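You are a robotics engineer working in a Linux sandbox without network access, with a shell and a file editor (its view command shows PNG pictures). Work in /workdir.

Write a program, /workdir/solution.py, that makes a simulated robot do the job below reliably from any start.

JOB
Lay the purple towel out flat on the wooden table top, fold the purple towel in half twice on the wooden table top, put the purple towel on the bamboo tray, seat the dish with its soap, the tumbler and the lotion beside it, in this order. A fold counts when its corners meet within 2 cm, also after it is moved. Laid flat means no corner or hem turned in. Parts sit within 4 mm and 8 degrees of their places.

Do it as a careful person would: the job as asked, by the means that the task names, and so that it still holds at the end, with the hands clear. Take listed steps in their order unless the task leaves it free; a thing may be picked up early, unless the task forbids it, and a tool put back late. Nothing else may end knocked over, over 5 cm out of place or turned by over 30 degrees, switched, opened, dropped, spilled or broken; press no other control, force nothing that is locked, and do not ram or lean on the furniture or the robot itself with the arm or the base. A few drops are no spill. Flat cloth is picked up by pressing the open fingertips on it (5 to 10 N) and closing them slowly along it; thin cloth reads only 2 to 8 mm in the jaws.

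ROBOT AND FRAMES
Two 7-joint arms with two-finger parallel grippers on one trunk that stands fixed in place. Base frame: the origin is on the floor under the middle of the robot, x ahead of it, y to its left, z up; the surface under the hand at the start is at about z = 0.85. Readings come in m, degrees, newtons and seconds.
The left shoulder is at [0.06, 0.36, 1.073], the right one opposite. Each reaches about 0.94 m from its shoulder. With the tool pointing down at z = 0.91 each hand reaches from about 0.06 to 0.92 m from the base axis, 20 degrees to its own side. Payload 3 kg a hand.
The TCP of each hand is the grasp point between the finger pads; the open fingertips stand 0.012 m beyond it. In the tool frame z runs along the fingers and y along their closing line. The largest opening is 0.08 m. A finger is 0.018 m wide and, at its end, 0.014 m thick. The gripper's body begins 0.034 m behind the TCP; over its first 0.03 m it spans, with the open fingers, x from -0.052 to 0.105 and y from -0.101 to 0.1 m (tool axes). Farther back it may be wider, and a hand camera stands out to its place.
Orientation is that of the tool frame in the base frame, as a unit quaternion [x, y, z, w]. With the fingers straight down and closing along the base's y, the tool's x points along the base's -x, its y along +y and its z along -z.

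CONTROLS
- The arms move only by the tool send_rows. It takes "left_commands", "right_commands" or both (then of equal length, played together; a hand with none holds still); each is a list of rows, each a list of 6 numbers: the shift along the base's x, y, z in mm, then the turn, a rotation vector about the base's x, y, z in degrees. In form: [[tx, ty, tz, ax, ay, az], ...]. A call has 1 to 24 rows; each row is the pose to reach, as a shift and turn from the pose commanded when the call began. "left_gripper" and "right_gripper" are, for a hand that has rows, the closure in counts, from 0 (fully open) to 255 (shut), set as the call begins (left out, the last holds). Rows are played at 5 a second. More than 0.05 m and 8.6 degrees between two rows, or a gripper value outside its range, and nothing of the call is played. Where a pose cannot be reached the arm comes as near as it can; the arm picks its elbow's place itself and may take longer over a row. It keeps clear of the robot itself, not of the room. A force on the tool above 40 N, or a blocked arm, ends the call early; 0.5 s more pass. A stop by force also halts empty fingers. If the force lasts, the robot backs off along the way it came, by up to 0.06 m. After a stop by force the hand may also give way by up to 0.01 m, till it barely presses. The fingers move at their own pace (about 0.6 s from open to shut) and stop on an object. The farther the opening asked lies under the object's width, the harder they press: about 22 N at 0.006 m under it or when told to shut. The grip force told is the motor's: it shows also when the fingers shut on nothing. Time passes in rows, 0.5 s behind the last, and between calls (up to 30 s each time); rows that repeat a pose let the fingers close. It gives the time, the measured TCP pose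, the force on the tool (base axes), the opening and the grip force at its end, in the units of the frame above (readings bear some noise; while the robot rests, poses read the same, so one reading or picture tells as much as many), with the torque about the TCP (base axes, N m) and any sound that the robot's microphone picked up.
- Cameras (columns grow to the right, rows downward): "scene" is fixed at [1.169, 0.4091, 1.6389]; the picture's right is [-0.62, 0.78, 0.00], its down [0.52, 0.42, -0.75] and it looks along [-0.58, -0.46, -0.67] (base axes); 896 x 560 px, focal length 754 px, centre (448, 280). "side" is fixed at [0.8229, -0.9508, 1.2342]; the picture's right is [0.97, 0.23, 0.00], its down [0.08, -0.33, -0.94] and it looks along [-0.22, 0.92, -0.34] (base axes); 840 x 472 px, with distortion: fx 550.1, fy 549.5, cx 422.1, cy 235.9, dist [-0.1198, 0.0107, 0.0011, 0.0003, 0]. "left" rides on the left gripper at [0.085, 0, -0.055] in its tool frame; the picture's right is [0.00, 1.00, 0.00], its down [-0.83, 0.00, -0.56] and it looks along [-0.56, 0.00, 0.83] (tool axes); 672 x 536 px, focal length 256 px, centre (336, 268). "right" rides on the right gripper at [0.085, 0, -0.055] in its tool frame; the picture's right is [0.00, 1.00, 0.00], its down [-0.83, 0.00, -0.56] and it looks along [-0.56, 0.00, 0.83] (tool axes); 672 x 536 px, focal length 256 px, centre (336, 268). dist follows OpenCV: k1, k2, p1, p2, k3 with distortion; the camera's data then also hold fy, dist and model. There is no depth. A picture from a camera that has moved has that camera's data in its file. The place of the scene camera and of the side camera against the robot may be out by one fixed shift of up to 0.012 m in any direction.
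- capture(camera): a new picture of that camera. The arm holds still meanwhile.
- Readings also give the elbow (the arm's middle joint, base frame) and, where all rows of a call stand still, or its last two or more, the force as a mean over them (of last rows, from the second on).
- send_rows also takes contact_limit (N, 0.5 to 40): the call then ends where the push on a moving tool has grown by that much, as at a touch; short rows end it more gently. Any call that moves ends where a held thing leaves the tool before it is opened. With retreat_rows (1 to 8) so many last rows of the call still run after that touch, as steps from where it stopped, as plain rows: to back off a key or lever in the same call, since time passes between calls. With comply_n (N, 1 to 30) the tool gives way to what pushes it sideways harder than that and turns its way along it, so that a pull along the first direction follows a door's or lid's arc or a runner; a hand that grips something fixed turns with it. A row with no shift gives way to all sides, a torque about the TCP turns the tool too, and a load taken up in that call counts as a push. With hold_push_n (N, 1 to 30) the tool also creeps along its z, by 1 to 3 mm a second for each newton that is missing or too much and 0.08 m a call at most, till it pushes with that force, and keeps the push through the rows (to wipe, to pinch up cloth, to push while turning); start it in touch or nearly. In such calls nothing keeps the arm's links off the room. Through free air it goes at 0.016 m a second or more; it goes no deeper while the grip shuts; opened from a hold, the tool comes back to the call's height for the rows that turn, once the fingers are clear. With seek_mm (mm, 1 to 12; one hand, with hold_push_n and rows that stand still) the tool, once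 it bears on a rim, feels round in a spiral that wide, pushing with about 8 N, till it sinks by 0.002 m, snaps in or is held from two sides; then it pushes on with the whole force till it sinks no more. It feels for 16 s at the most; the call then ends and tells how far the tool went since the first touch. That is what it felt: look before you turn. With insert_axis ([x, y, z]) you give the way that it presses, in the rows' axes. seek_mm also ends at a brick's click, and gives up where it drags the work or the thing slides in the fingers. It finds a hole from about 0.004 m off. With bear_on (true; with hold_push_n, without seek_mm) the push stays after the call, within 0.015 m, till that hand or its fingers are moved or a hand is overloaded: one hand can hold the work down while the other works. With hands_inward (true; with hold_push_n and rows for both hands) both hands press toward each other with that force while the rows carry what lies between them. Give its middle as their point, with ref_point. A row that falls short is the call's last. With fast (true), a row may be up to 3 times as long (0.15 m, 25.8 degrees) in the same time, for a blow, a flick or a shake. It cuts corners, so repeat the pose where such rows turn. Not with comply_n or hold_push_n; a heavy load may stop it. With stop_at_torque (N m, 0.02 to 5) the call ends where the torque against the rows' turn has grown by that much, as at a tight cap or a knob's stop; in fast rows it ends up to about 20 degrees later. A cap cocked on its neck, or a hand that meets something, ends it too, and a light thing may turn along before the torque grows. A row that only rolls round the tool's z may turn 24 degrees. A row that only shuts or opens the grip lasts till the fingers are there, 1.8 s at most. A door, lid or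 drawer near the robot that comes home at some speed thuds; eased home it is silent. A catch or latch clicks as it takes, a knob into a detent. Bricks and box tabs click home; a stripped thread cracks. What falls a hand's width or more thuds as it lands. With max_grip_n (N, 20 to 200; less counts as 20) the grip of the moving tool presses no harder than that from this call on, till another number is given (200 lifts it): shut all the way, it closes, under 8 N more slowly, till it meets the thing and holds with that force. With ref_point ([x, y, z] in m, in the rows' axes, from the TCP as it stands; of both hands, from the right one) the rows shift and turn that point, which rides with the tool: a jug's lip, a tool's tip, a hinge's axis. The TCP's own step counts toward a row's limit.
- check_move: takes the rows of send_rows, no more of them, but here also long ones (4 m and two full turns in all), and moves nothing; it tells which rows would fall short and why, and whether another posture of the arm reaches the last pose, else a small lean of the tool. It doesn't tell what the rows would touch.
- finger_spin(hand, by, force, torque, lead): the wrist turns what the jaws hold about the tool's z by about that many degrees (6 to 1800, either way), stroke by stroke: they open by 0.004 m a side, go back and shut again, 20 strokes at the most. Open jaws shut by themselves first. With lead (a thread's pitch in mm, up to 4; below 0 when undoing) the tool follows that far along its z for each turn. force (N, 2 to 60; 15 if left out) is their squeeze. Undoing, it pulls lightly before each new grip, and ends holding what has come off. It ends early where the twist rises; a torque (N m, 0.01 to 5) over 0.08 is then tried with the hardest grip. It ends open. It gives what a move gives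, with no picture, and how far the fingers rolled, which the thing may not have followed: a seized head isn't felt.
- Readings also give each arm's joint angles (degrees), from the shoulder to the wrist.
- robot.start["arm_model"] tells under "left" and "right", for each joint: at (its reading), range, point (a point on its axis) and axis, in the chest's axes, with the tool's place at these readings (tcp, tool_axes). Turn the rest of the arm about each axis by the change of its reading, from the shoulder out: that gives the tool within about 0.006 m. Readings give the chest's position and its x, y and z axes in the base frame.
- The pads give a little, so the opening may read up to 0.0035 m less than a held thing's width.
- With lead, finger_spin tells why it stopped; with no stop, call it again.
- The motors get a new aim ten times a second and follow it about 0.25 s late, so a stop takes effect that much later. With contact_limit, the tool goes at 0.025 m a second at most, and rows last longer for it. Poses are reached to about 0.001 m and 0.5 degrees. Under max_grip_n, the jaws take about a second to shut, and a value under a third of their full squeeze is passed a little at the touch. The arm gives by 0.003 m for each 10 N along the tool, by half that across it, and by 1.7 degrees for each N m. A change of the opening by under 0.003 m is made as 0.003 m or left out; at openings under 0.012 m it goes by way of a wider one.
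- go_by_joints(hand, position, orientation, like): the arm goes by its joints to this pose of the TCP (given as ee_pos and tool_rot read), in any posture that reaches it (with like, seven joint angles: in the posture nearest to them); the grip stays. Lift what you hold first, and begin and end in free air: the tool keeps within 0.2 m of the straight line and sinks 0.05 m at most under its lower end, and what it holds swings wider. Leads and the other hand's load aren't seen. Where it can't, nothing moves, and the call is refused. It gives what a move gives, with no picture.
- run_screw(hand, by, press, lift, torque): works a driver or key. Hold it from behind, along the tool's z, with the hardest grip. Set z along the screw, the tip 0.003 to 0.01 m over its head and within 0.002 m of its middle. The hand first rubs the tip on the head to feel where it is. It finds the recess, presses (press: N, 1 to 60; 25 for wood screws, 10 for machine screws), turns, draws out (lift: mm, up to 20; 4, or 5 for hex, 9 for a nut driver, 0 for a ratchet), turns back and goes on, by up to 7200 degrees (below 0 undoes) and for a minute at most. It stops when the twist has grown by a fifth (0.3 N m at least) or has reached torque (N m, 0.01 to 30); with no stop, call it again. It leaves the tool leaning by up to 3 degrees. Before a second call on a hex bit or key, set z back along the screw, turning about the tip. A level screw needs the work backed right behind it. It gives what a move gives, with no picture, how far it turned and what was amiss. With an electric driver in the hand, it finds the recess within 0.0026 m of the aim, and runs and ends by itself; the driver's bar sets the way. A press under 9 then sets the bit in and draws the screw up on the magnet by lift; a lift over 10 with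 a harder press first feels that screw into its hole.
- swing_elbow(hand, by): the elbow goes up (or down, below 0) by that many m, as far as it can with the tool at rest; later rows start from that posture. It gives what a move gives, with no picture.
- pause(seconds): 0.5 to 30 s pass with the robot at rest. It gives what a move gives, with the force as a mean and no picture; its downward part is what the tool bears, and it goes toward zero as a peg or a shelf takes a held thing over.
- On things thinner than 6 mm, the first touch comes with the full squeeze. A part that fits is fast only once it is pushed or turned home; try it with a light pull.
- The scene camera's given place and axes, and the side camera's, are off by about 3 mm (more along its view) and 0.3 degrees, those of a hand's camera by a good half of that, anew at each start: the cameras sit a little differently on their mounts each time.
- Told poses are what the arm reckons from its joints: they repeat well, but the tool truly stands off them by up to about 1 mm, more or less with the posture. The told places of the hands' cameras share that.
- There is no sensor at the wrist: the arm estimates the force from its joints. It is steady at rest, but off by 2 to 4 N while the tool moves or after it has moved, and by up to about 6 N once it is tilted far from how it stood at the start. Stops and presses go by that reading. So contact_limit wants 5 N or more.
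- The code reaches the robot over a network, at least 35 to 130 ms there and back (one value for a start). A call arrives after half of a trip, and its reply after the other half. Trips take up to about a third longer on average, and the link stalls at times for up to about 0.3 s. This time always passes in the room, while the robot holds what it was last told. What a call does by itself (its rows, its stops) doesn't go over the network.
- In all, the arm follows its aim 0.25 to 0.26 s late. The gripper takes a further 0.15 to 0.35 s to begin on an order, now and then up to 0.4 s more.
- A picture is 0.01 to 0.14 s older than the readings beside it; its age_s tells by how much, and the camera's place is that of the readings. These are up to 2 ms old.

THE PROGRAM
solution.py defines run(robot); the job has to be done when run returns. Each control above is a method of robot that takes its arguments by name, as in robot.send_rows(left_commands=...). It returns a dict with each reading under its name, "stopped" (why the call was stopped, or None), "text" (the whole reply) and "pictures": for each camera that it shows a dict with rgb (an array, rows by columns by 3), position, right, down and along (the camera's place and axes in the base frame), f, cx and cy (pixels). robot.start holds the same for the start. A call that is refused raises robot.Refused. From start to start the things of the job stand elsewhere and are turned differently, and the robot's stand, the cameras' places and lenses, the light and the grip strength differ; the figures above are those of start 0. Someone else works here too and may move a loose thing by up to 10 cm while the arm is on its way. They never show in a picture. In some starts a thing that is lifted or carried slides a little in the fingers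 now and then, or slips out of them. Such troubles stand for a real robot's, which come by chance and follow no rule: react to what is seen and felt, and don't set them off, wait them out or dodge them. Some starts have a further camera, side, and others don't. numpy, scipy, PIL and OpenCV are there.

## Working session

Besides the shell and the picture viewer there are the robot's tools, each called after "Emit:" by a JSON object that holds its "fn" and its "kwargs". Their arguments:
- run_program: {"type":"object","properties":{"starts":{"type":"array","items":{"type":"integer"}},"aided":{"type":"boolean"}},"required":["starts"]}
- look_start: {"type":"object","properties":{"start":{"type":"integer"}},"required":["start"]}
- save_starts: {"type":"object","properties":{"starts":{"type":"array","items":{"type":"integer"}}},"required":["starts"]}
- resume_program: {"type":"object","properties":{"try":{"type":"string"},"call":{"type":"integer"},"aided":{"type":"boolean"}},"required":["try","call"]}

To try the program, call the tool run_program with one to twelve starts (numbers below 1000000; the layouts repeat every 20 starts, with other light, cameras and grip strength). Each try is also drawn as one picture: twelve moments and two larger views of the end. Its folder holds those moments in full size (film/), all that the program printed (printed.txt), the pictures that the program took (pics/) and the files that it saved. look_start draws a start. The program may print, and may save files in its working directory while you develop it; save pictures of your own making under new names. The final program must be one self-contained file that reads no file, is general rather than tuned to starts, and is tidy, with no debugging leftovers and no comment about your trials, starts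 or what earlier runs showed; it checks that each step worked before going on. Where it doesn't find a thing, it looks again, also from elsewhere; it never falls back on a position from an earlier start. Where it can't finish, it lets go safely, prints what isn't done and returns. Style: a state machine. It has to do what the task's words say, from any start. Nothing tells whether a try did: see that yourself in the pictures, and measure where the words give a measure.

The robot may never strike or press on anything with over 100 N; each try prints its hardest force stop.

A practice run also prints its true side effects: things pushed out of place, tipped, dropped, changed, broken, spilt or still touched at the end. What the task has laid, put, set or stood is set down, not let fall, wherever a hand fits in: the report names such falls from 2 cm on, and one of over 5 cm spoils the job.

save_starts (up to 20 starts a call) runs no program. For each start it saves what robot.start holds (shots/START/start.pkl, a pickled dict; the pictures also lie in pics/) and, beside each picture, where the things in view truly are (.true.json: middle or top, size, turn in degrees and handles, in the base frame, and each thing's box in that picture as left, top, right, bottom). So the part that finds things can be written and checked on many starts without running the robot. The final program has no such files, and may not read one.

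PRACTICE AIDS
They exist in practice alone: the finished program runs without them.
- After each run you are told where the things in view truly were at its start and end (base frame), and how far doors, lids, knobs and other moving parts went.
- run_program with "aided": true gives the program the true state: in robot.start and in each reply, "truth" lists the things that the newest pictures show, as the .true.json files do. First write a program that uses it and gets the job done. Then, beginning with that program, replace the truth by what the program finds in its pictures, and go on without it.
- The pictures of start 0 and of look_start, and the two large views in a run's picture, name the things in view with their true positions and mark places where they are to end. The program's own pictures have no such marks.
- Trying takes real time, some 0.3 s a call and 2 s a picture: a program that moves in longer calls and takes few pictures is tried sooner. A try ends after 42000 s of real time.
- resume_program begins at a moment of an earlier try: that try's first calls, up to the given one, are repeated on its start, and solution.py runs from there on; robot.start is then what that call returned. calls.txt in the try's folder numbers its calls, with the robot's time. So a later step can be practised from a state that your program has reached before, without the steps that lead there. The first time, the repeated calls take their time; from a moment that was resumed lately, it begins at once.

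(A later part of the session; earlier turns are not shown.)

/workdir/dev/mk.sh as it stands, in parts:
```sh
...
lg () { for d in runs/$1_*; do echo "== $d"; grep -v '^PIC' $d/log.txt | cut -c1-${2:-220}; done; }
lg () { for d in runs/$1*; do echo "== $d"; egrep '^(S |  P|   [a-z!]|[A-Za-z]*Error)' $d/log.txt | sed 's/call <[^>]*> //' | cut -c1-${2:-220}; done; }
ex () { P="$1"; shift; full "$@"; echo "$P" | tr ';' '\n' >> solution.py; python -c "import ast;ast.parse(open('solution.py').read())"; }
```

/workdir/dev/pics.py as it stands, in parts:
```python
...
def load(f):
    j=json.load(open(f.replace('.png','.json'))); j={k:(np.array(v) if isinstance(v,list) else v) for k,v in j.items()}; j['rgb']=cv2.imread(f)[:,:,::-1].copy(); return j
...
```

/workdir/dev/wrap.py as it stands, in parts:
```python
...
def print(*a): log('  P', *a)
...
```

```bash
cd /workdir && grep -v '^PIC' runs/029_start13/log.txt | cut -c1-250; grep -v '^PIC' runs/029_start3/log.txt | cut -c1-250; tail -30 runs/029_start13/calls.txt | cut -c1-150
```

```text
start 13
S survey ok t0-7 c0 [137, 222, 3] rel [[6, -5, 18], [88, 267, 24], [18, 291, 0]] d01 20 d32 78 max 297 xy 296 top 34 open 0.31 sides [103, 285, 104, 288] J [6, -21, 0, 126, 0, 75, 6] [8, 3, -2, 122, 0, 55, -84]
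S bring_towel ok t7-10 c0 [137, 222, 3] rel [[6, -5, 18], [88, 267, 24], [18, 291, 0]] d01 20 d32 78 max 297 xy 296 top 34 open 0.31 sides [100, 284, 106, 293] J [3, -3, -4, 130, 0, 53, -1] [18, -9, 9, 136, 2, 54, -64]
   pinch 0.03 [4.6, 4.3]
   pinch_top_layer [4.6, 4.3]
S spread_towel ok t10-35 c0 [137, 222, 3] rel [[6, -5, 18], [88, 267, 24], [18, 291, 0]] d01 20 d32 78 max 297 xy 296 top 34 open 0.31 sides [100, 284, 106, 293] J [4, 30, 11, 100, -7, 51, -72] [20, 39, 9, 84, -6, 58, -60]
S check_flat ok t35-37 c0 [37, -77, 3] rel [[348, 11, 2], [346, 300, 2], [-3, 298, 0]] d01 348 d32 349 max 458 xy 458 top 7 open 0.99 sides [348, 290, 351, 299] J [6, -1, 15, 125, 0, 56, -69] [23, 12, 13, 108, -3, 60, -53]
   draw_to [-35, -37]
   scoop [3.2, 2.9] hem [[20, 23], [19, 19]] c0 [-21, -75, -5] rel [[356, 8, 10], [355, 303, 12], [-2, 295, -1]] d01 356 d32 357 max 467 xy 467 top 7 open 1.00 sides [354, 295, 358, 301] J [[-17, -3, 65, 163, -84, 51, 33], [-7, 5, 55, 154, -119, 33, 
S fold_once ok t37-73 c0 [252, -60, 11] rel [[2, 0, -6], [-2, 293, -4], [0, 294, 2]] d01 6 d32 6 max 294 xy 294 top 26 open 0.52 sides [173, 295, 177, 300] J [-11, -3, 33, 130, 2, 53, -70] [33, 10, 4, 113, -1, 56, -53]
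S turn_strip ok t73-87 c0 [-24, -49, 0] rel [[1, -2, -5], [293, 2, 7], [294, 1, 13]] d01 5 d32 6 max 294 xy 294 top 21 open 0.52 sides [291, 174, 303, 180] J [-25, -9, 52, 133, 9, 53, -68] [33, 0, 2, 126, 0, 54, -55]
   scoop [5.5, 5.5] hem [[73, 82], [27, 20]] c0 [-24, -49, 0] rel [[1, -2, -5], [293, 2, 7], [294, 1, 13]] d01 5 d32 6 max 294 xy 294 top 21 open 0.52 sides [291, 174, 303, 180] J [[51, -2, -9, 159, -127, 29, 75], [30, 5, 20, 151, -114, 32, 67]]
S fold_twice ok t87-109 c0 [210, -44, 14] rel [[-14, -3, 7], [-13, -7, -10], [-14, -8, -4]] d01 16 d32 6 max 18 xy 16 top 33 open 0.28 sides [151, 181, 143, 183] J [17, -3, 11, 135, 1, 48, -62] [42, 3, -7, 128, 1, 49, -56]
S draw_packet ok t109-120 c0 [129, -46, 14] rel [[-15, -3, 7], [-14, -7, -10], [-15, -8, -4]] d01 17 d32 6 max 19 xy 17 top 32 open 0.27 sides [158, 185, 140, 185] J [7, -8, -2, 136, 0, 52, -84] [55, 2, -7, 127, 1, 51, 3]
   scoop [79.5, 10.7] hem [[231, 229], [25, 29]] c0 [129, -46, 14] rel [[-15, -3, 7], [-14, -7, -10], [-15, -8, -4]] d01 17 d32 6 max 19 xy 17 top 32 open 0.27 sides [158, 185, 140, 185] J [[7, -8, -2, 136, 0, 52, -84], [68, 12, -9, 140, -89, 36, 50]
S carry_towel ok t120-140 c0 [213, -301, 53] rel [[-4, -24, 21], [5, 38, -8], [1, 16, -5]] d01 32 d32 23 max 69 xy 63 top 206 open 0.11 sides [158, 185, 140, 185] J [7, -8, -2, 136, 0, 52, -84] [43, 25, -25, 101, 7, 57, 16]
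S check_bay ok t140-141 c0 [197, -284, 17] rel [[1, 12, 10], [-5, 21, -6], [3, 5, -6]] d01 16 d32 18 max 22 xy 22 top 45 open 0.26 sides [172, 131, 186, 159] J [7, -8, -2, 136, 0, 52, -84] [38, 17, -26, 106, 8, 59, 8]
  P Not done: seat the dish, seat the soap, seat the tumbler, seat the lotion
start 3
S survey ok t0-8 c0 [186, 194, 3] rel [[7, -1, 18], [-38, 279, 24], [-112, 270, 0]] d01 19 d32 78 max 297 xy 296 top 34 open 0.31 sides [99, 285, 104, 290] J [7, -21, 0, 126, 0, 75, 7] [3, 11, 3, 112, -1, 57, -84]
S bring_towel ok t8-25 c0 [148, -4, 3] rel [[7, -3, 18], [-8, 282, 24], [-83, 283, 0]] d01 20 d32 79 max 300 xy 300 top 33 open 0.31 sides [100, 283, 103, 294] J [17, 7, 7, 118, -1, 55, 24] [13, -2, 12, 127, 0, 55, -65]
   pinch 0.03 [6.7, 4.4]
   pinch_top_layer [3.8, 4.4]
S spread_towel ok t25-62 c0 [148, -4, 3] rel [[7, -3, 18], [-8, 282, 24], [-83, 283, 0]] d01 20 d32 79 max 300 xy 300 top 33 open 0.31 sides [100, 283, 103, 294] J [9, 37, 5, 86, -3, 57, -76] [17, 49, 12, 66, -10, 65, -60]
S check_flat ok t62-65 c0 [51, 54, 3] rel [[331, -117, 0], [324, 174, 10], [176, 185, 0]] d01 351 d32 149 max 368 xy 368 top 34 open 0.76 sides [346, 286, 198, 244] J [11, 7, 8, 115, -1, 58, -70] [18, 20, 16, 98, -6, 63, -53]
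   draw_to [-163, -58]
S smooth_towel ok t65-74 c0 [51, 54, 3] rel [[331, -117, 0], [324, 174, 10], [176, 185, 0]] d01 351 d32 149 max 368 xy 368 top 34 open 0.76 sides [346, 286, 198, 244] J [3, -2, 12, 148, 16, 33, -88] [23, 22, 22, 117, -3, 37, -44]
S check_flat ok t74-76 c0 [0, 39, 3] rel [[352, -33, 1], [241, 244, 1], [73, 207, 0]] d01 354 d32 172 max 368 xy 368 top 34 open 0.77 sides [350, 293, 208, 219] J [5, 7, 14, 116, -1, 58, -70] [17, 20, 18, 98, -6, 63, -53]
   draw_to [-23, -6]
   draw_to [21, 21]
   draw_to [-44, 14]
   scoop [3.1, 3.2] hem [[25, 32], [20, 18]] c0 [-25, 35, -13] rel [[349, -30, 18], [361, 265, 18], [46, 241, 16]] d01 351 d32 316 max 448 xy 448 top 16 open 0.97 sides [343, 290, 345, 253] J [[-52, -49, 98, 165, 156, 30, -180], [54, 17, -2, 134, -10
S turn_over ok t76-134 c0 [-25, 35, -13] rel [[349, -30, 18], [361, 265, 18], [46, 241, 16]] d01 351 d32 316 max 448 xy 448 top 16 open 0.97 sides [343, 290, 345, 253] J [-1, 55, 25, 58, -22, 71, -69] [22, 57, 3, 53, -3, 58, -65]
S check_flat ok t134-136 c0 [385, -46, 3] rel [[-362, -1, 0], [-362, 297, 0], [-7, 286, 12]] d01 362 d32 355 max 468 xy 468 top 15 open 1.00 sides [360, 282, 359, 293] J [-15, 8, 35, 116, -5, 58, -67] [27, 19, 7, 98, -3, 63, -56]
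   draw_to [-23, -23]
   scoop [2.9, 2.8] hem [[24, 21], [19, 21]] c0 [339, -54, 3] rel [[-360, 7, -8], [-358, 304, -9], [-2, 295, 10]] d01 360 d32 357 max 470 xy 470 top 13 open 1.00 sides [357, 289, 357, 297] J [[94, -29, -86, 165, -148, 37, 51], [41, 10, 5, 144, -117, 
S fold_once ok t136-168 c0 [263, -49, 3] rel [[-8, 0, 11], [-16, 293, 12], [-15, 295, 6]] d01 14 d32 6 max 295 xy 295 top 20 open 0.52 sides [177, 292, 174, 296] J [120, -22, -98, 121, -26, 59, -54] [42, 19, -7, 101, 3, 61, -56]
S turn_strip ok t168-183 c0 [-22, -58, -7] rel [[-2, 9, 11], [291, 6, 22], [292, 6, 15]] d01 14 d32 7 max 294 xy 294 top 20 open 0.51 sides [283, 171, 299, 186] J [124, -44, -86, 121, -48, 71, -31] [38, 7, -6, 117, 1, 56, -58]
   scoop [5.2, 4.8] hem [[72, 85], [24, 21]] c0 [-22, -58, -7] rel [[-2, 9, 11], [291, 6, 22], [292, 6, 15]] d01 14 d32 7 max 294 xy 294 top 20 open 0.51 sides [283, 171, 299, 186] J [[130, -28, -97, 156, -129, 47, 52], [50, 8, -6, 146, -120, 27, 69]
S fold_twice ok t183-201 c0 [200, -47, 22] rel [[12, 10, -11], [-4, -11, -8], [-3, -11, -15]] d01 19 d32 7 max 27 xy 26 top 36 open 0.27 sides [131, 185, 141, 179] J [126, -41, -92, 123, -46, 64, -32] [47, 9, -16, 120, 3, 51, -60]
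S draw_packet ok t201-213 c0 [111, -45, 22] rel [[13, 10, -11], [-3, -11, -8], [-2, -11, -15]] d01 20 d32 7 max 27 xy 26 top 38 open 0.28 sides [141, 198, 136, 174] J [100, -45, -84, 123, -48, 71, -52] [63, 8, -19, 120, 3, 52, -3]
   scoop [79.9, 9.7] hem [[243, 233], [25, 31]] c0 [111, -45, 22] rel [[13, 10, -11], [-3, -11, -8], [-2, -11, -15]] d01 20 d32 7 max 27 xy 26 top 38 open 0.28 sides [141, 198, 136, 174] J [[100, -45, -84, 123, -48, 71, -52], [87, 19, -35, 135, -87, 
S carry_towel ok t213-233 c0 [203, -299, 71] rel [[25, 31, -25], [15, 36, -23], [15, 45, -21]] d01 47 d32 9 max 52 xy 47 top 206 open 0.11 sides [141, 198, 136, 174] J [100, -45, -84, 123, -48, 71, -52] [48, 36, -35, 88, 17, 63, 10]
S check_bay ok t233-235 c0 [196, -274, 23] rel [[17, -19, -14], [0, 9, -6], [5, 20, -13]] d01 29 d32 14 max 41 xy 41 top 47 open 0.27 sides [196, 136, 175, 152] J [100, -45, -84, 123, -48, 71, -52] [42, 28, -36, 93, 18, 65, 1]
  P Not done: seat the dish, seat the soap, seat the tumbler, seat the lotion
66 100.1 s capture
67 104.3 s send_rows
68 105.5 s send_rows
69 106.6 s send_rows
70 107.6 s send_rows
71 109.0 s send_rows
72 109.0 s capture
73 109.1 s capture
74 112.4 s send_rows
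75 113.2 s send_rows
76 113.2 s capture
77 114.3 s send_rows
78 115.6 s send_rows
79 117.2 s send_rows
80 118.1 s send_rows
81 119.9 s send_rows
82 119.9 s capture
83 123.1 s send_rows
84 125.0 s send_rows
85 126.8 s send_rows
86 129.3 s send_rows
87 133.9 s send_rows
88 133.9 s capture
89 137.3 s send_rows
90 138.5 s send_rows
91 140.2 s send_rows
92 141.4 s send_rows
93 141.4 s capture
94 143.3 s send_rows
95 144.1 s send_rows
```

```bash
cd /workdir && ls runs/029_start13/pics | tail -12; cat dev/pics.py; python - <<'E'
import cv2,numpy as np,glob
ims=[]
for s in (13,1,12,18,6,14):
    f=sorted(glob.glob(f'runs/029_start{s}/pics/*right*.png'))[-1]
    im=cv2.imread(f)[60:440,100:600]; cv2.putText(im,str(s),(4,14),0,.5,(0,255,255),1); ims.append(im)
cv2.imwrite('/tmp/s.png',np.vstack([np.hstack(ims[:3]),np.hstack(ims[3:])]))
E
```

```text
088_left.json
088_left.png
089_right.json
089_right.png
093_right.json
093_right.png
100_right.json
100_right.png
108_right.json
108_right.png
114_right.json
114_right.png
import json,glob,os,cv2,numpy as np
def pics(run):
    """list of (tag, cam, picture dict, info) for the PIC lines of a run folder"""
    files=[f for f in sorted(glob.glob(f'runs/{run}/pics/*.png')) if not os.path.basename(f).startswith('000_')]
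    out=[]; k=0
    for l in open(f'runs/{run}/log.txt'):
        if not l.startswith('PIC '): continue
        head=l[:l.index('{')].split(); info=json.loads(l[l.index('{'):])
        if len(head)>4 and head[-2]=='open': info['open']=float(head[-1]); head=head[:-2]
        out.append(dict(tag=' '.join(head[2:-1]),cam=head[-1],file=files[k],info=info)); k+=1
    return out
def load(f):
    j=json.load(open(f.replace('.png','.json'))); j={k:(np.array(v) if isinstance(v,list) else v) for k,v in j.items()}; j['rgb']=cv2.imread(f)[:,:,::-1].copy(); return j
def tr(p,name):
    for t in p['info']['truth']:
        if t['name']==name: return t
def get(run,tag,cam=None,k=0):
    return [p for p in pics(run) if p['tag']==tag and cam in (None,p['cam'])][k]
```

View /tmp/s.png

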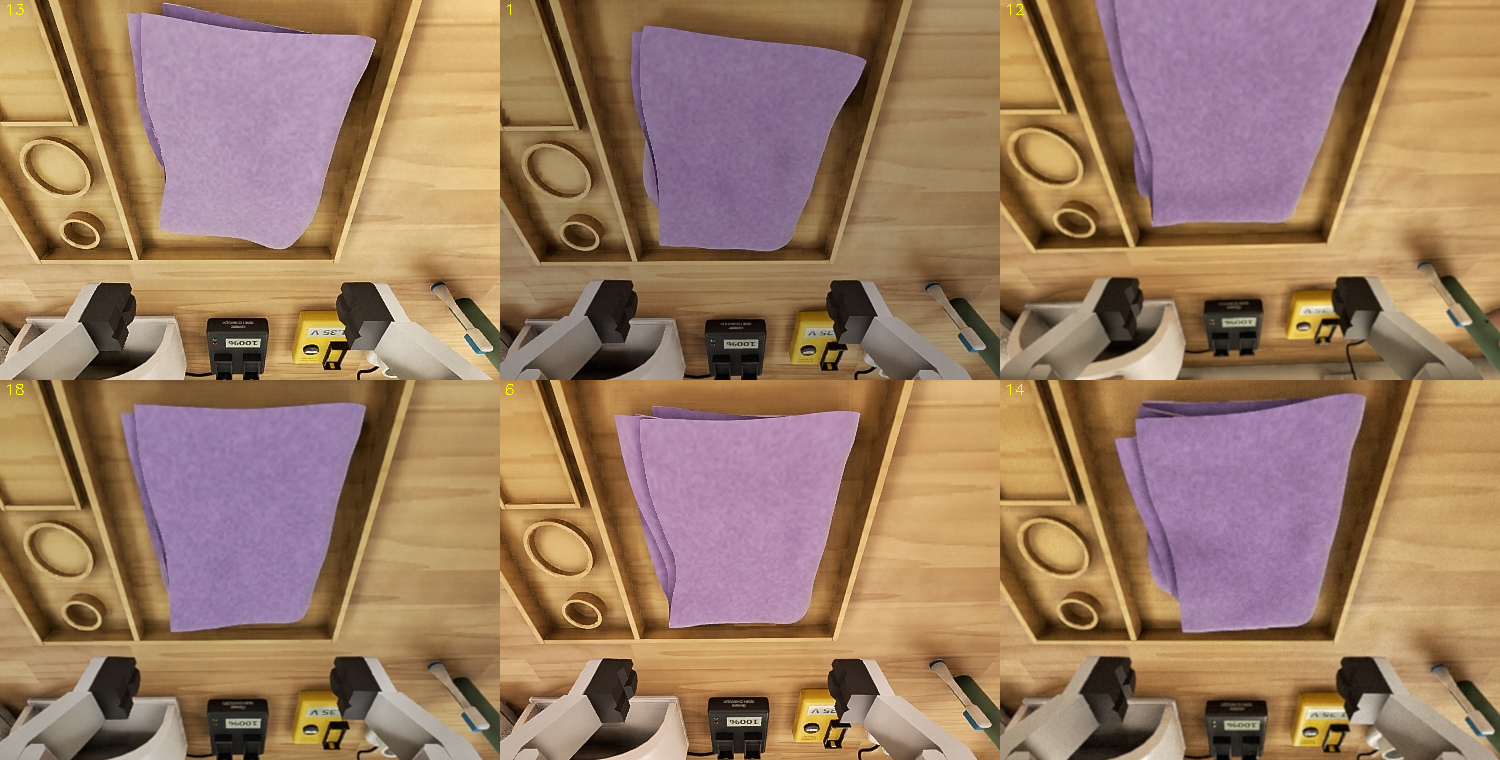

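```bash
cd /workdir && cat src/c_models.py
```

```text
# ---------------------------------------------------------------- rigid things

@dataclass(frozen=True)
class Place:
    """Where a rigid thing is: the middle of its foot and its turn."""
    origin: np.ndarray
    turn: Rotation

    @staticmethod
    def upright(xy, height, yaw=0.0):
        return Place(lift(xy, height), Rotation.from_euler("z", yaw, degrees=True))

    @property
    def xy(self):
        return self.origin[:2]

    @property
    def height(self):
        return self.origin[2] - TABLE_Z

    @property
    def yaw(self):
        return bearing(self.turn.apply([1, 0, 0]))

    @property
    def tilt(self):
        return math.degrees(math.acos(min(1.0, self.turn.apply([0, 0, 1])[2])))

    def of(self, points):
        return self.origin + np.asarray(points) @ self.turn.as_matrix().T

    def nudged(self, by):
        return Place(self.of(by[:3]), self.turn * Rotation.from_rotvec(by[3:]))


def circle(radius, z, centre=(0.0, 0.0)):
    return np.array([[*(centre + radius * heading(angle)), z] for angle in range(0, 360, 10)])


def rectangle(size, z, centre=(0.0, 0.0)):
    return np.array([[*(centre + vec(*size) * corner / 2), z] for corner in ((1, 1), (-1, 1), (-1, -1), (1, -1))])


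def rounded(length, width, radius, z):
    return np.array([[*(vec(x * (length / 2 - radius), y * (width / 2 - radius)) + radius * heading(start + a)), z]
                     for x, y, start in ((1, 1, 0), (-1, 1, 90), (-1, -1, 180), (1, -1, 270))
                     for a in (0, 30, 60, 90)])


def along_loop(corners, spacing, measure=None):
    """Evenly spaced points on a closed polygon, each with the number of its side."""
    measure = corners if measure is None else measure
    lengths = np.linalg.norm(np.roll(measure, -1, 0) - measure, axis=1)
    ends = np.cumsum(lengths)
    run = np.arange(spacing / 2, ends[-1], spacing)
    side = np.searchsorted(ends, run)
    share = 1 - (ends[side] - run) / lengths[side]
    return corners[side] + (np.roll(corners, -1, 0) - corners)[side] * share[:, None], side


def outward(tangents):
    return np.c_[tangents[:, 1], -tangents[:, 0]] / np.linalg.norm(tangents, axis=1, keepdims=True)


PROFILE_STEP = 0.5


def falls(values):
    return values[:, :-2] - values[:, 2:]


def find_edges(shape, place, view, reach):
    """Outline points of a shape, their normals in the picture, the edge's pixel and its clearness."""
    points, normals = shape.outline(place, view)
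    pixels = view.project(place.of(points))
    steps = np.arange(-reach - 1, reach + 1.01, PROFILE_STEP)
    across = pixels[:, None] + normals[:, None] * steps[None, :, None]
    contrast = shape.contrast(view, across, fine=reach < 4)
    steps = steps[1:-1]
    best = 1 + np.argmax((contrast * np.exp(-0.5 * (steps / reach) ** 2))[:, 1:-1], axis=1)
    before, peak, after = (contrast[np.arange(len(points)), best + k] for k in (-1, 0, 1))
    between = np.clip(0.5 * (before - after) / np.minimum(before - 2 * peak + after, -1e-9), -1, 1)
    offsets = steps[best] + PROFILE_STEP * between
    seen = sample(view.clear, across).min(axis=1) > 0.99
    clearness = np.clip(peak, 0, 1) * (peak >= 0.97 * np.maximum(before, after))
    return points[seen], normals[seen], (pixels + normals * offsets[:, None])[seen], clearness[seen]


def misses(place, view, edges):
    points, normals, pixels, _ = edges
    return np.sum((view.project(place.of(points)) - pixels) * normals, axis=1)


def fit(shape, guess, views, slack, reaches=(8, 5, 3, 2), mount_slack=()):
    """Moves a shape onto its edges in the views; slack is how freely it may shift and turn.

    With mount_slack the camera's seat on the hand is fitted as well.
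    Gives the place, the share of the outline that met an edge, and the mount.
    """
    scale = vec(*slack, *mount_slack)
    state = np.zeros(len(scale))

    def placed(state):
        if len(mount_slack):
            for view in views:
                view.remount((state * scale)[6:])
        return guess.nudged((state * scale)[:6])

    def residuals(state):
        place = placed(state)
        parts = [np.sqrt(weight) * misses(place, view, found) for view, found, weight in zip(views, edges, weights)]
        return np.concatenate([*parts, state])

    for reach in reaches:
        edges = [find_edges(shape, placed(state), view, reach) for view in views]
        for tolerance in (reach, reach / 2.5, reach / 4):
            place = placed(state)
            weights = [found[3] / (1 + (misses(place, view, found) / tolerance) ** 2) ** 2
                       for view, found in zip(views, edges)]
            now = residuals(state)
            slopes = np.array([(residuals(state + 1e-3 * k) - now) / 1e-3 for k in np.eye(len(state))]).T
            state = state - np.linalg.solve(slopes.T @ slopes, slopes.T @ now)
    place = placed(state)
    met = np.concatenate([(abs(misses(place, view, found)) < 1.3) & (found[3] > 0.2)
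                          for view, found in zip(views, edges)])
    return place, met.sum() / max(len(met), 30), (state * scale)[6:]


def on_level(slide=0.02, turn=0.3, rise=1e-5):
    return slide, slide, rise, 1e-5, 1e-5, turn


class Tray:
    """The bamboo tray, known by the lit tops of its walls. The seats lie on its -y side."""
    SIZE = vec(0.25, 0.33)
    WALL, HEIGHT, FLOOR = 0.006, 0.026, 0.006
    DIVIDER_Y = -0.055
    BAY, BAY_SIZE = vec(0.0, 0.0535), vec(0.238, 0.211)
    DISH_SEAT, TUMBLER_SEAT, LOTION_SEAT = vec(-0.068, -0.108), vec(0.019, -0.108), vec(0.088, -0.108)

    def __init__(self):
        inside = self.SIZE - 2 * self.WALL
        self.walls = [rectangle(self.SIZE, self.HEIGHT), rectangle(inside, self.HEIGHT)[::-1],
                      rectangle((inside[0], self.WALL), self.HEIGHT, (0, self.DIVIDER_Y))]
        seats = [rectangle((0.095, 0.067), 0.012, self.DISH_SEAT), rectangle((0.087, 0.059), 0.012, self.DISH_SEAT)[::-1],
                 circle(0.03, 0.014, self.TUMBLER_SEAT), circle(0.026, 0.014, self.TUMBLER_SEAT)[::-1],
                 circle(0.02, 0.02, self.LOTION_SEAT), circle(0.016, 0.02, self.LOTION_SEAT)[::-1]]
        points, tangents = [], []
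        for loops, spacing in ((self.walls, 0.008), (seats, 0.004)):
            for loop in loops:
                on_loop, side = along_loop(loop, spacing)
                points.append(on_loop)
                tangents.append((np.roll(loop, -1, 0) - loop)[side])
        self.points, tangents = np.vstack(points), np.vstack(tangents)
        self.tangents = tangents / np.linalg.norm(tangents, axis=1, keepdims=True)

    def outline(self, place, view):
        ahead = view.project(place.of(self.points + 0.001 * self.tangents))
        return self.points, outward(view.project(place.of(self.points)) - ahead + 1e-9)

    def contrast(self, view, across, fine):
        green = sample(view.colour[..., 1], across)
        covered = np.maximum(sample(view.looks["purple"], across), sample(view.looks["teal"], across))
        return falls(green) / (0.12 * green.max(axis=1, keepdims=True) + 5) * (covered.max(axis=1, keepdims=True) < 0.5)

    def search(self, view, grid):
        """The best match of thin bright lines to the walls, anywhere on the grid."""
        points = grid.points(self.HEIGHT)
        lines = cv2.morphologyEx(view.at("light", points), cv2.MORPH_TOPHAT, np.ones((7, 7), np.uint8))
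        lines = (np.minimum(lines, 0.25) * view.at("wood", points) * view.sees(points)).astype(np.float32)
        middle = np.vstack([along_loop(rectangle(self.SIZE - self.WALL, 0), grid.cell)[0],
                            along_loop(rectangle((self.SIZE[0], 1e-4), 0, (0, self.DIVIDER_Y)), 2 * grid.cell)[0]])
        half = round(0.22 / grid.cell)
        best = (-1.0, None)
        for yaw in range(-30, 31, 2):
            pattern = np.zeros((2 * half + 1,) * 2, np.float32)
            cells = np.round(Place.upright((0, 0), 0, yaw).of(middle)[:, :2] / grid.cell).astype(int) + half
            pattern[cells[:, 0], cells[:, 1]] = 1 / len(cells)
            pattern = cv2.GaussianBlur(pattern, (0, 0), 0.8) - cv2.GaussianBlur(pattern, (0, 0), 5)
            match = cv2.filter2D(lines, -1, pattern, borderType=cv2.BORDER_CONSTANT)
            if match.max() > best[0]:
                best = (match.max(), Place.upright(grid.xy(np.unravel_index(match.argmax(), match.shape)), 0, yaw))
        return best[1]


TRAY = Tray()


@dataclass(frozen=True, eq=False)
class Item:
    """One of the goods, long side along x: convex parts from the top down, and marks that show its materials."""
    name: str
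    material: str
    parts: tuple
    marks: tuple
    period: int  # The turn after which it looks the same; 0 if it is round.

    @property
    def is_round(self):
        return self.period == 0

    @property
    def size(self):
        return np.ptp(np.vstack(self.parts), axis=0)

    def slack(self, slide, turn, rise):
        """How freely a fit may move it. A toppled item may rest on a rim with one end."""
        return slide, slide, rise, 1e-5, 0.15 if self.period == 360 else 1e-5, 1e-5 if self.is_round else turn

    def outline(self, place, view):
        points, normals, covers = [], [], []
        for part in self.parts:
            pixels = view.project(place.of(part)).astype(np.float32)
            hull = cv2.convexHull(pixels, returnPoints=False)[:, 0]
            spacing = max(2.0, cv2.arcLength(pixels[hull], True) / 120)
            on_hull, side = along_loop(part[hull], spacing, pixels[hull])
            shown = [all(cv2.pointPolygonTest(cover, pixel.tolist(), True) < -2 for cover in covers)
                     for pixel in view.project(place.of(on_hull))]
            points.append(on_hull[shown])
            normals.append(outward((np.roll(pixels[hull], -1, 0) - pixels[hull])[side])[shown])
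            covers.append(pixels[hull])
        return np.vstack(points), np.vstack(normals)

    def contrast(self, view, across, fine):
        like = sample(view.looks[self.material], across)
        change = np.linalg.norm([falls(sample(view.colour[..., k], across)) for k in range(3)], axis=0)
        ends = ndimage.maximum_filter1d(np.maximum(falls(like), 0), 3, axis=1)
        return change / (change + 15) * (np.minimum(2.5 * ends, 1) + (0.4 if fine else 0.2))

    def likeness(self, view, origins, yaw):
        """For each foot point: how well the marks show there and the surroundings differ."""
        turn = Rotation.from_euler("z", yaw, degrees=True)
        shown = [view.at(material, origins[:, None] + turn.apply(points)).mean(axis=1)
                 for material, points in self.marks]
        material, rim = self.marks[0]
        away = outward(np.roll(rim, -1, 0) - np.roll(rim, 1, 0))
        around = rim + 0.008 * np.c_[away, np.zeros(len(rim))]
        spill = view.at(material, origins[:, None] + turn.apply(around)).mean(axis=1)
        return np.prod(shown, axis=0) * (1 - 0.7 * spill)

    def search(self, view, grid, height):
        """Likely places on the grid, the best first."""
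        shows = cv2.blur(view.at(self.marks[0][0], grid.points(height + self.size[2])), (5, 5)) > 0.3
        origins = grid.points(height)[shows & view.sees(grid.points(height + self.size[2]))]
        if not len(origins):
            return []
        yaws = list(range(0, self.period, 15)) or [0]
        scores = np.array([self.likeness(view, origins, yaw) for yaw in yaws])
        places = []
        while len(places) < 3 and scores.max() > 0.15:
            turn, spot = np.unravel_index(scores.argmax(), scores.shape)
            places.append(Place.upright(origins[spot, :2], height, yaws[turn]))
            scores[:, np.linalg.norm(origins - origins[spot], axis=1) < 0.02] = 0
        return places


def band(length, width, radius, z):
    return along_loop(rounded(length, width, radius, z), 0.008)[0]


def bevelled(length, width, radius, levels):
    return np.vstack([rounded(length - 2 * inset, width - 2 * inset, radius - inset, z) for inset, z in levels])


def turned(levels):
    return np.vstack([circle(radius, z) for radius, z in levels])


DISH = Item("dish", "teal",
            (bevelled(0.084, 0.056, 0.0012, ((0.001, 0), (0, 0.001), (0, 0.017), (0.001, 0.018))),),
            (("teal", band(0.08, 0.052, 0.002, 0.018)),), 180)
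SOAP = Item("soap", "soap",
            (bevelled(0.068, 0.044, 0.008, ((0.007, 0), (0.002, 0.002), (0, 0.007), (0, 0.017), (0.002, 0.022),
                                            (0.007, 0.024))),),
            (("cream", band(0.061, 0.037, 0.006, 0.022)), ("cream", band(0.04, 0.016, 0.006, 0.024))), 180)
TUMBLER = Item("tumbler", "teal", (turned(((0.0245, 0), (0.028, 0.078))),),
               (("teal", circle(0.026, 0.078)), ("teal", circle(0.014, 0.03))), 0)
LOTION = Item("lotion", "lotion",
              (turned(((0.009, 0.063), (0.009, 0.077), (0.008, 0.078))),
               turned(((0.014, 0), (0.015, 0.002), (0.015, 0.058), (0.0095, 0.062)))),
              (("white", circle(0.0065, 0.078)), ("peach", circle(0.013, 0.058))), 0)
GOODS = (DISH, SOAP, TUMBLER, LOTION)
TOPPLED_GRIP = 0.05


def toppled(item, marks):
    """The item on its side, its foot toward x and the point where it is gripped over the origin."""
    parts = tuple(np.c_[TOPPLED_GRIP - part[:, 2], part[:, 1], part[:, 0] + item.size[0] / 2] for part in item.parts)
    return Item("toppled " + item.name, item.material, parts[::-1], marks, 360)


TOPPLED = {TUMBLER: toppled(TUMBLER, (("teal", band(0.07, 0.044, 0.004, 0.038) + [0.011, 0, 0]),)),
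           LOTION: toppled(LOTION, (("lotion", band(0.05, 0.024, 0.004, 0.018) + [0.02, 0, 0]),
                                    ("white", circle(0.004, 0.018, (-0.02, 0)))))}


def locate(item, view, grid, height=0.005):
    """How sure it is, and where the item is in this view or None."""
    best = (0.3, None)
    for guess in item.search(view, grid, height):
        place, met, _ = fit(item, guess, [view], item.slack(0.01, 0.2, 0.002))
        score = met * math.sqrt(item.likeness(view, place.origin[None], place.yaw)[0])
        if score > best[0]:
            best = (score, place)
    return best


def held_place(item, view, expected):
    """Where the held item really is. It may have slid or swung in the fingers."""
    def tried(start):
        return fit(item, start, [view], (0.002, 0.0005, 0.003, 0.005, 0.04, 0.01), reaches=(3, 3, 2))[:2]

    place, met = tried(expected)
    if met > 0.8:
        return place, met
    middle = vec(0, 0, 0.75 * item.size[2])
    for ahead, down, swing in itertools.product((0, -0.004, 0.004), (0, 0.004, 0.008, 0.012), (0, -0.17, 0.17)):
        if ahead and swing:
            continue
        pivot = middle - Rotation.from_rotvec([0, swing, 0]).apply(middle)
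        other, other_met = tried(expected.nudged(vec(*(pivot + [ahead, 0, -down]), 0, swing, 0)))
        if other_met > met + 0.08:
            place, met = other, other_met
    return place, met


def table_edge(view):
    """The x of the table's near edge: the first long step from the dull floor up to wood. None if not in view."""
    grid = Grid(view.position[:2] - [0.15, 0.3], view.position[:2] + [0.3, 0.3], 0.002)
    points = grid.points(0)
    glow = view.at("light", points) + 2 * view.at("warmth", points)
    step = ndimage.gaussian_filter1d(glow, 1.5, axis=0, order=1) * np.roll(view.at("wood", points), -3, axis=0)
    known = ndimage.minimum_filter1d(view.sees(points), 11, axis=0, mode="constant")
    rows = np.array([np.percentile(row[seen], 35) if seen.sum() > 80 else 0 for row, seen in zip(step, known)])
    if rows.max() < 0.04:
        return None
    first = np.argmax(rows > max(0.04, 0.4 * rows.max()))
    return float(grid.low[0] + grid.cell * (first + rows[first:first + 5].argmax()))
```

```bash
cd /workdir && for s in 13 1 12 18 6 14; do grep -E '^S (draw_packet|carry_towel|check_bay)' runs/029_start$s/log.txt | sed 's/ d01.*xy/ xy/; s/open.*J/J/' | cut -c1-200; grep -E 'scoop' runs/029_start$s/log.txt | tail -1 | cut -c1-50; done; ls runs/028*/pics; python - <<'E'
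import pickle
d=pickle.load(open('shots/0/start.pkl','rb'))
print([j['range'] for j in d['arm_model']['right']['joints']] if 'joints' in d['arm_model']['right'] else d['arm_model']['right'])
E
```

```text
S draw_packet ok t109-120 c0 [129, -46, 14] rel [[-15, -3, 7], [-14, -7, -10], [-15, -8, -4]] xy 17 top 32 J [7, -8, -2, 136, 0, 52, -84] [55, 2, -7, 127, 1, 51, 3]
S carry_towel ok t120-140 c0 [213, -301, 53] rel [[-4, -24, 21], [5, 38, -8], [1, 16, -5]] xy 63 top 206 J [7, -8, -2, 136, 0, 52, -84] [43, 25, -25, 101, 7, 57, 16]
S check_bay ok t140-141 c0 [197, -284, 17] rel [[1, 12, 10], [-5, 21, -6], [3, 5, -6]] xy 22 top 45 J [7, -8, -2, 136, 0, 52, -84] [38, 17, -26, 106, 8, 59, 8]
   scoop [79.5, 10.7] hem [[231, 229], [25, 29]] c
S draw_packet ok t118-129 c0 [117, -2, 15] rel [[-5, 3, 6], [0, -1, -9], [3, 7, -6]] xy 9 top 37 J [94, -40, -85, 124, -44, 68, -60] [55, 14, -8, 112, 2, 55, 1]
S carry_towel ok t129-149 c0 [203, -260, 59] rel [[2, -14, 13], [11, 33, -19], [23, 29, -23]] xy 48 top 205 J [94, -40, -85, 124, -44, 68, -60] [42, 38, -24, 82, 10, 65, 18]
S check_bay ok t149-150 c0 [201, -234, 10] rel [[-3, 11, 9], [3, 28, -1], [18, 3, -1]] xy 29 top 50 J [94, -40, -85, 124, -44, 68, -60] [36, 28, -24, 89, 13, 66, 9]
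   scoop [80.1, 10.5] hem [[223, 236], [22, 30]] c
S draw_packet ok t124-135 c0 [132, 56, 11] rel [[-19, 2, 10], [-15, -7, -6], [-20, -11, 0]] xy 23 top 33 J [-61, 33, 66, 103, -33, 66, -74] [43, 32, 2, 83, -2, 65, 0]
S carry_towel ok t135-156 c0 [210, -183, 40] rel [[-1, -18, 25], [4, 27, 4], [2, 10, 8]] xy 45 top 202 J [-61, 33, 65, 103, -33, 66, -74] [29, 54, -9, 53, 3, 62, 23]
S check_bay ok t156-158 c0 [210, -192, 10] rel [[-1, 17, 12], [-5, 41, 0], [-7, 32, 5]] xy 41 top 45 J [-61, 33, 65, 103, -33, 66, -75] [22, 51, -8, 50, 6, 75, 16]
S check_bay ok t165-166 c0 [189, -198, 10] rel [[-1, 17, 12], [-5, 41, 0], [-7, 32, 5]] xy 41 top 44 J [-60, 33, 65, 103, -33, 66, -75] [21, 50, -6, 51, 5, 74, 16]
   scoop [79.8, 9.1] hem [[223, 225], [21, 28]] c0
S draw_packet ok t127-138 c0 [129, 49, 13] rel [[-16, -2, 8], [-15, -2, -9], [-15, -4, -3]] xy 16 top 32 J [72, -33, -74, 134, -36, 62, -69] [60, 14, -6, 111, 2, 55, 8]
S carry_towel ok t138-158 c0 [214, -200, 49] rel [[-10, -26, 25], [2, 39, -4], [1, 15, -5]] xy 66 top 202 J [72, -33, -74, 134, -36, 62, -70] [47, 33, -22, 89, 8, 63, 24]
S check_bay ok t158-160 c0 [203, -192, 14] rel [[-4, 13, 11], [-2, 26, -4], [6, 5, -4]] xy 26 top 48 J [72, -33, -74, 134, -36, 62, -70] [42, 22, -23, 98, 10, 61, 16]
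   scoop [79.6, 9.2] hem [[225, 228], [22, 30]] c0
S draw_packet ok t117-128 c0 [156, -6, 14] rel [[-23, -2, 8], [-11, -2, -10], [-12, 1, -4]] xy 23 top 34 J [73, -26, -70, 135, -30, 58, -68] [58, 8, -7, 119, 1, 53, 5]
S draw_packet ok t128-137 c0 [156, -6, 14] rel [[-23, -2, 8], [-11, -2, -10], [-12, 1, -4]] xy 23 top 34 J [73, -26, -70, 135, -30, 58, -68] [58, 8, -7, 120, 1, 52, 6]
S draw_packet ok t137-146 c0 [141, -7, 14] rel [[-26, -2, 8], [-12, -2, -10], [-12, 1, -4]] xy 26 top 35 J [73, -26, -70, 135, -29, 58, -68] [58, 8, -7, 120, 1, 53, 5]
S draw_packet ok t146-155 c0 [131, -5, 14] rel [[-26, -3, 8], [-11, -3, -10], [-12, 0, -4]] xy 26 top 35 J [73, -26, -70, 135, -29, 58, -68] [57, 8, -6, 120, 1, 53, 6]
S carry_towel ok t155-174 c0 [222, -238, 45] rel [[-5, -12, 28], [-4, 29, 1], [-6, 13, 5]] xy 41 top 208 J [73, -26, -70, 135, -29, 58, -68] [45, 29, -23, 95, 7, 60, 21]
S check_bay ok t174-175 c0 [205, -246, 15] rel [[3, 20, 13], [-4, 24, -5], [0, 11, -3]] xy 24 top 43 J [73, -26, -70, 135, -29, 58, -68] [39, 19, -24, 102, 9, 60, 13]
   scoop [79.8, 9.6] hem [[224, 227], [26, 30]] c0
S draw_packet ok t111-122 c0 [129, -83, 15] rel [[-18, -6, 5], [-5, -11, -8], [-13, -16, -2]] xy 21 top 39 J [-53, 21, 67, 114, -22, 59, -66] [41, 8, -4, 119, 1, 52, -8]
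S carry_towel ok t122-142 c0 [217, -359, 48] rel [[-2, -26, 27], [-11, 15, -2], [-17, 5, 10]] xy 42 top 206 J [-53, 21, 67, 114, -22, 59, -66] [32, 41, -24, 77, 11, 66, 9]
S check_bay ok t142-143 c0 [221, -348, 19] rel [[-10, 18, 5], [-21, 21, -6], [-18, 19, -1]] xy 30 top 48 J [-53, 21, 67, 114, -22, 59, -66] [25, 34, -24, 80, 14, 68, 0]
   scoop [79.5, 11.2] hem [[229, 228], [28, 28]] c
104_right.json
104_right.png
106_right.json
106_right.png
107_left.json
107_left.png
110_right.json
110_right.png
112_right.json
112_right.png
114_left.json
114_left.png
115_right.json
115_right.png
117_scene.json
117_scene.png
125_right.json
125_right.png
126_scene.json
126_scene.png
129_side.json
129_side.png
130_right.json
130_right.png
132_side.json
132_side.png
133_scene.json
133_scene.png
134_right.json
134_right.png
136_side.json
136_side.png
137_scene.json
137_scene.png
139_side.json
139_side.png
140_scene.json
140_scene.png
141_right.json
141_right.png
143_side.json
143_side.png
144_scene.json
144_scene.png
145_right.json
145_right.png
{'at': [-6.45, -11.99, 0.07, 118.39, 0.01, 73.67, -6.47], 'range': [[-164.0, 164.0], [-99.0, 99.0], [-164.0, 164.0], [6.0, 174.0], [-164.0, 164.0], [-33.0, 179.0], [-209.0, 119.0]], 'point': [[0.06, -0.36, 0.0], [0.06, -0.36, 0.0], [-0.0053, -0.3526, 0.3091], [0.0749, -0.3616, 0.3262], [0.4642, -0.4051, 0.297], [0.4642, -0.4051, 0.297], [0.5515, -0.4149, 0.1899]], 'axis': [[0.0, 0.0, 1.0], [0.1124, 0.9937, 0.0], [-0.2065, 0.0234, 0.9782], [0.1111, 0.9938, -0.0003], [0.9534, -0.1067, -0.2824], [0.1112, 0.9938, -0.0001], [-0.0012, 0.0001, -1.0]], 'slides': [False, False, False, False, False, False, False], 'tcp': [0.5514, -0.4149, 0.0899], 'tool_axes': [[-1.0, -0.0016, 0.0012], [-0.0016, 1.0, 0.0001], [-0.0012, 0.0001, -1.0]]}
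```

```bash
cd /workdir && python - <<'E'
import cv2,numpy as np,glob
d=glob.glob('runs/028*/pics')[0]
ims=[]
for n,(x,y,w,h) in (('132_side',(200,100,420,315)),('136_side',(200,100,420,315)),('139_side',(200,100,420,315)),('133_scene',(200,50,480,360)),('137_scene',(100,100,480,360)),('140_scene',(100,100,480,360))):
    im=cv2.resize(cv2.imread(f'{d}/{n}.png')[y:y+h,x:x+w],(520,390),interpolation=cv2.INTER_CUBIC); cv2.putText(im,n,(4,14),0,.5,(0,255,255),1); ims.append(im)
cv2.imwrite('/tmp/s.png',np.vstack([np.hstack(ims[:3]),np.hstack(ims[3:])]))
E
sed -n 1,12p runs/029_start6/calls.txt >/dev/null; grep -v '^PIC' runs/029_start6/log.txt | grep -B1 -A1 draw_packet | cut -c1-40,100-220
```

```text
S fold_twice ok t94-117 c0 [220, -1, 13]2 6 max 24 xy 22 top 34 open 0.27 sides [155, 186, 143, 183] J [91, -14, -67, 138, -16, 49, -55] [45, 8, -6, 122, 2, 51, 
S draw_packet ok t117-128 c0 [156, -6, 1d32 7 max 24 xy 23 top 34 open 0.28 sides [161, 187, 141, 184] J [73, -26, -70, 135, -30, 58, -68] [58, 8, -7, 119, 1, 53
S draw_packet ok t128-137 c0 [156, -6, 1d32 7 max 24 xy 23 top 34 open 0.28 sides [161, 188, 141, 185] J [73, -26, -70, 135, -30, 58, -68] [58, 8, -7, 120, 1, 52
S draw_packet ok t137-146 c0 [141, -7, 1d32 7 max 27 xy 26 top 35 open 0.28 sides [160, 187, 139, 186] J [73, -26, -70, 135, -29, 58, -68] [58, 8, -7, 120, 1, 53
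S draw_packet ok t146-155 c0 [131, -5, 1d32 7 max 27 xy 26 top 35 open 0.28 sides [159, 187, 139, 184] J [73, -26, -70, 135, -29, 58, -68] [57, 8, -6, 120, 1, 53
   scoop [79.8, 9.6] hem [[224, 227], [2 [-12, 0, -4]] d01 27 d32 7 max 27 xy 26 top 35 open 0.28 sides [159, 187, 139, 184] J [[73, -26, -70, 135, -29, 58, -68]
```

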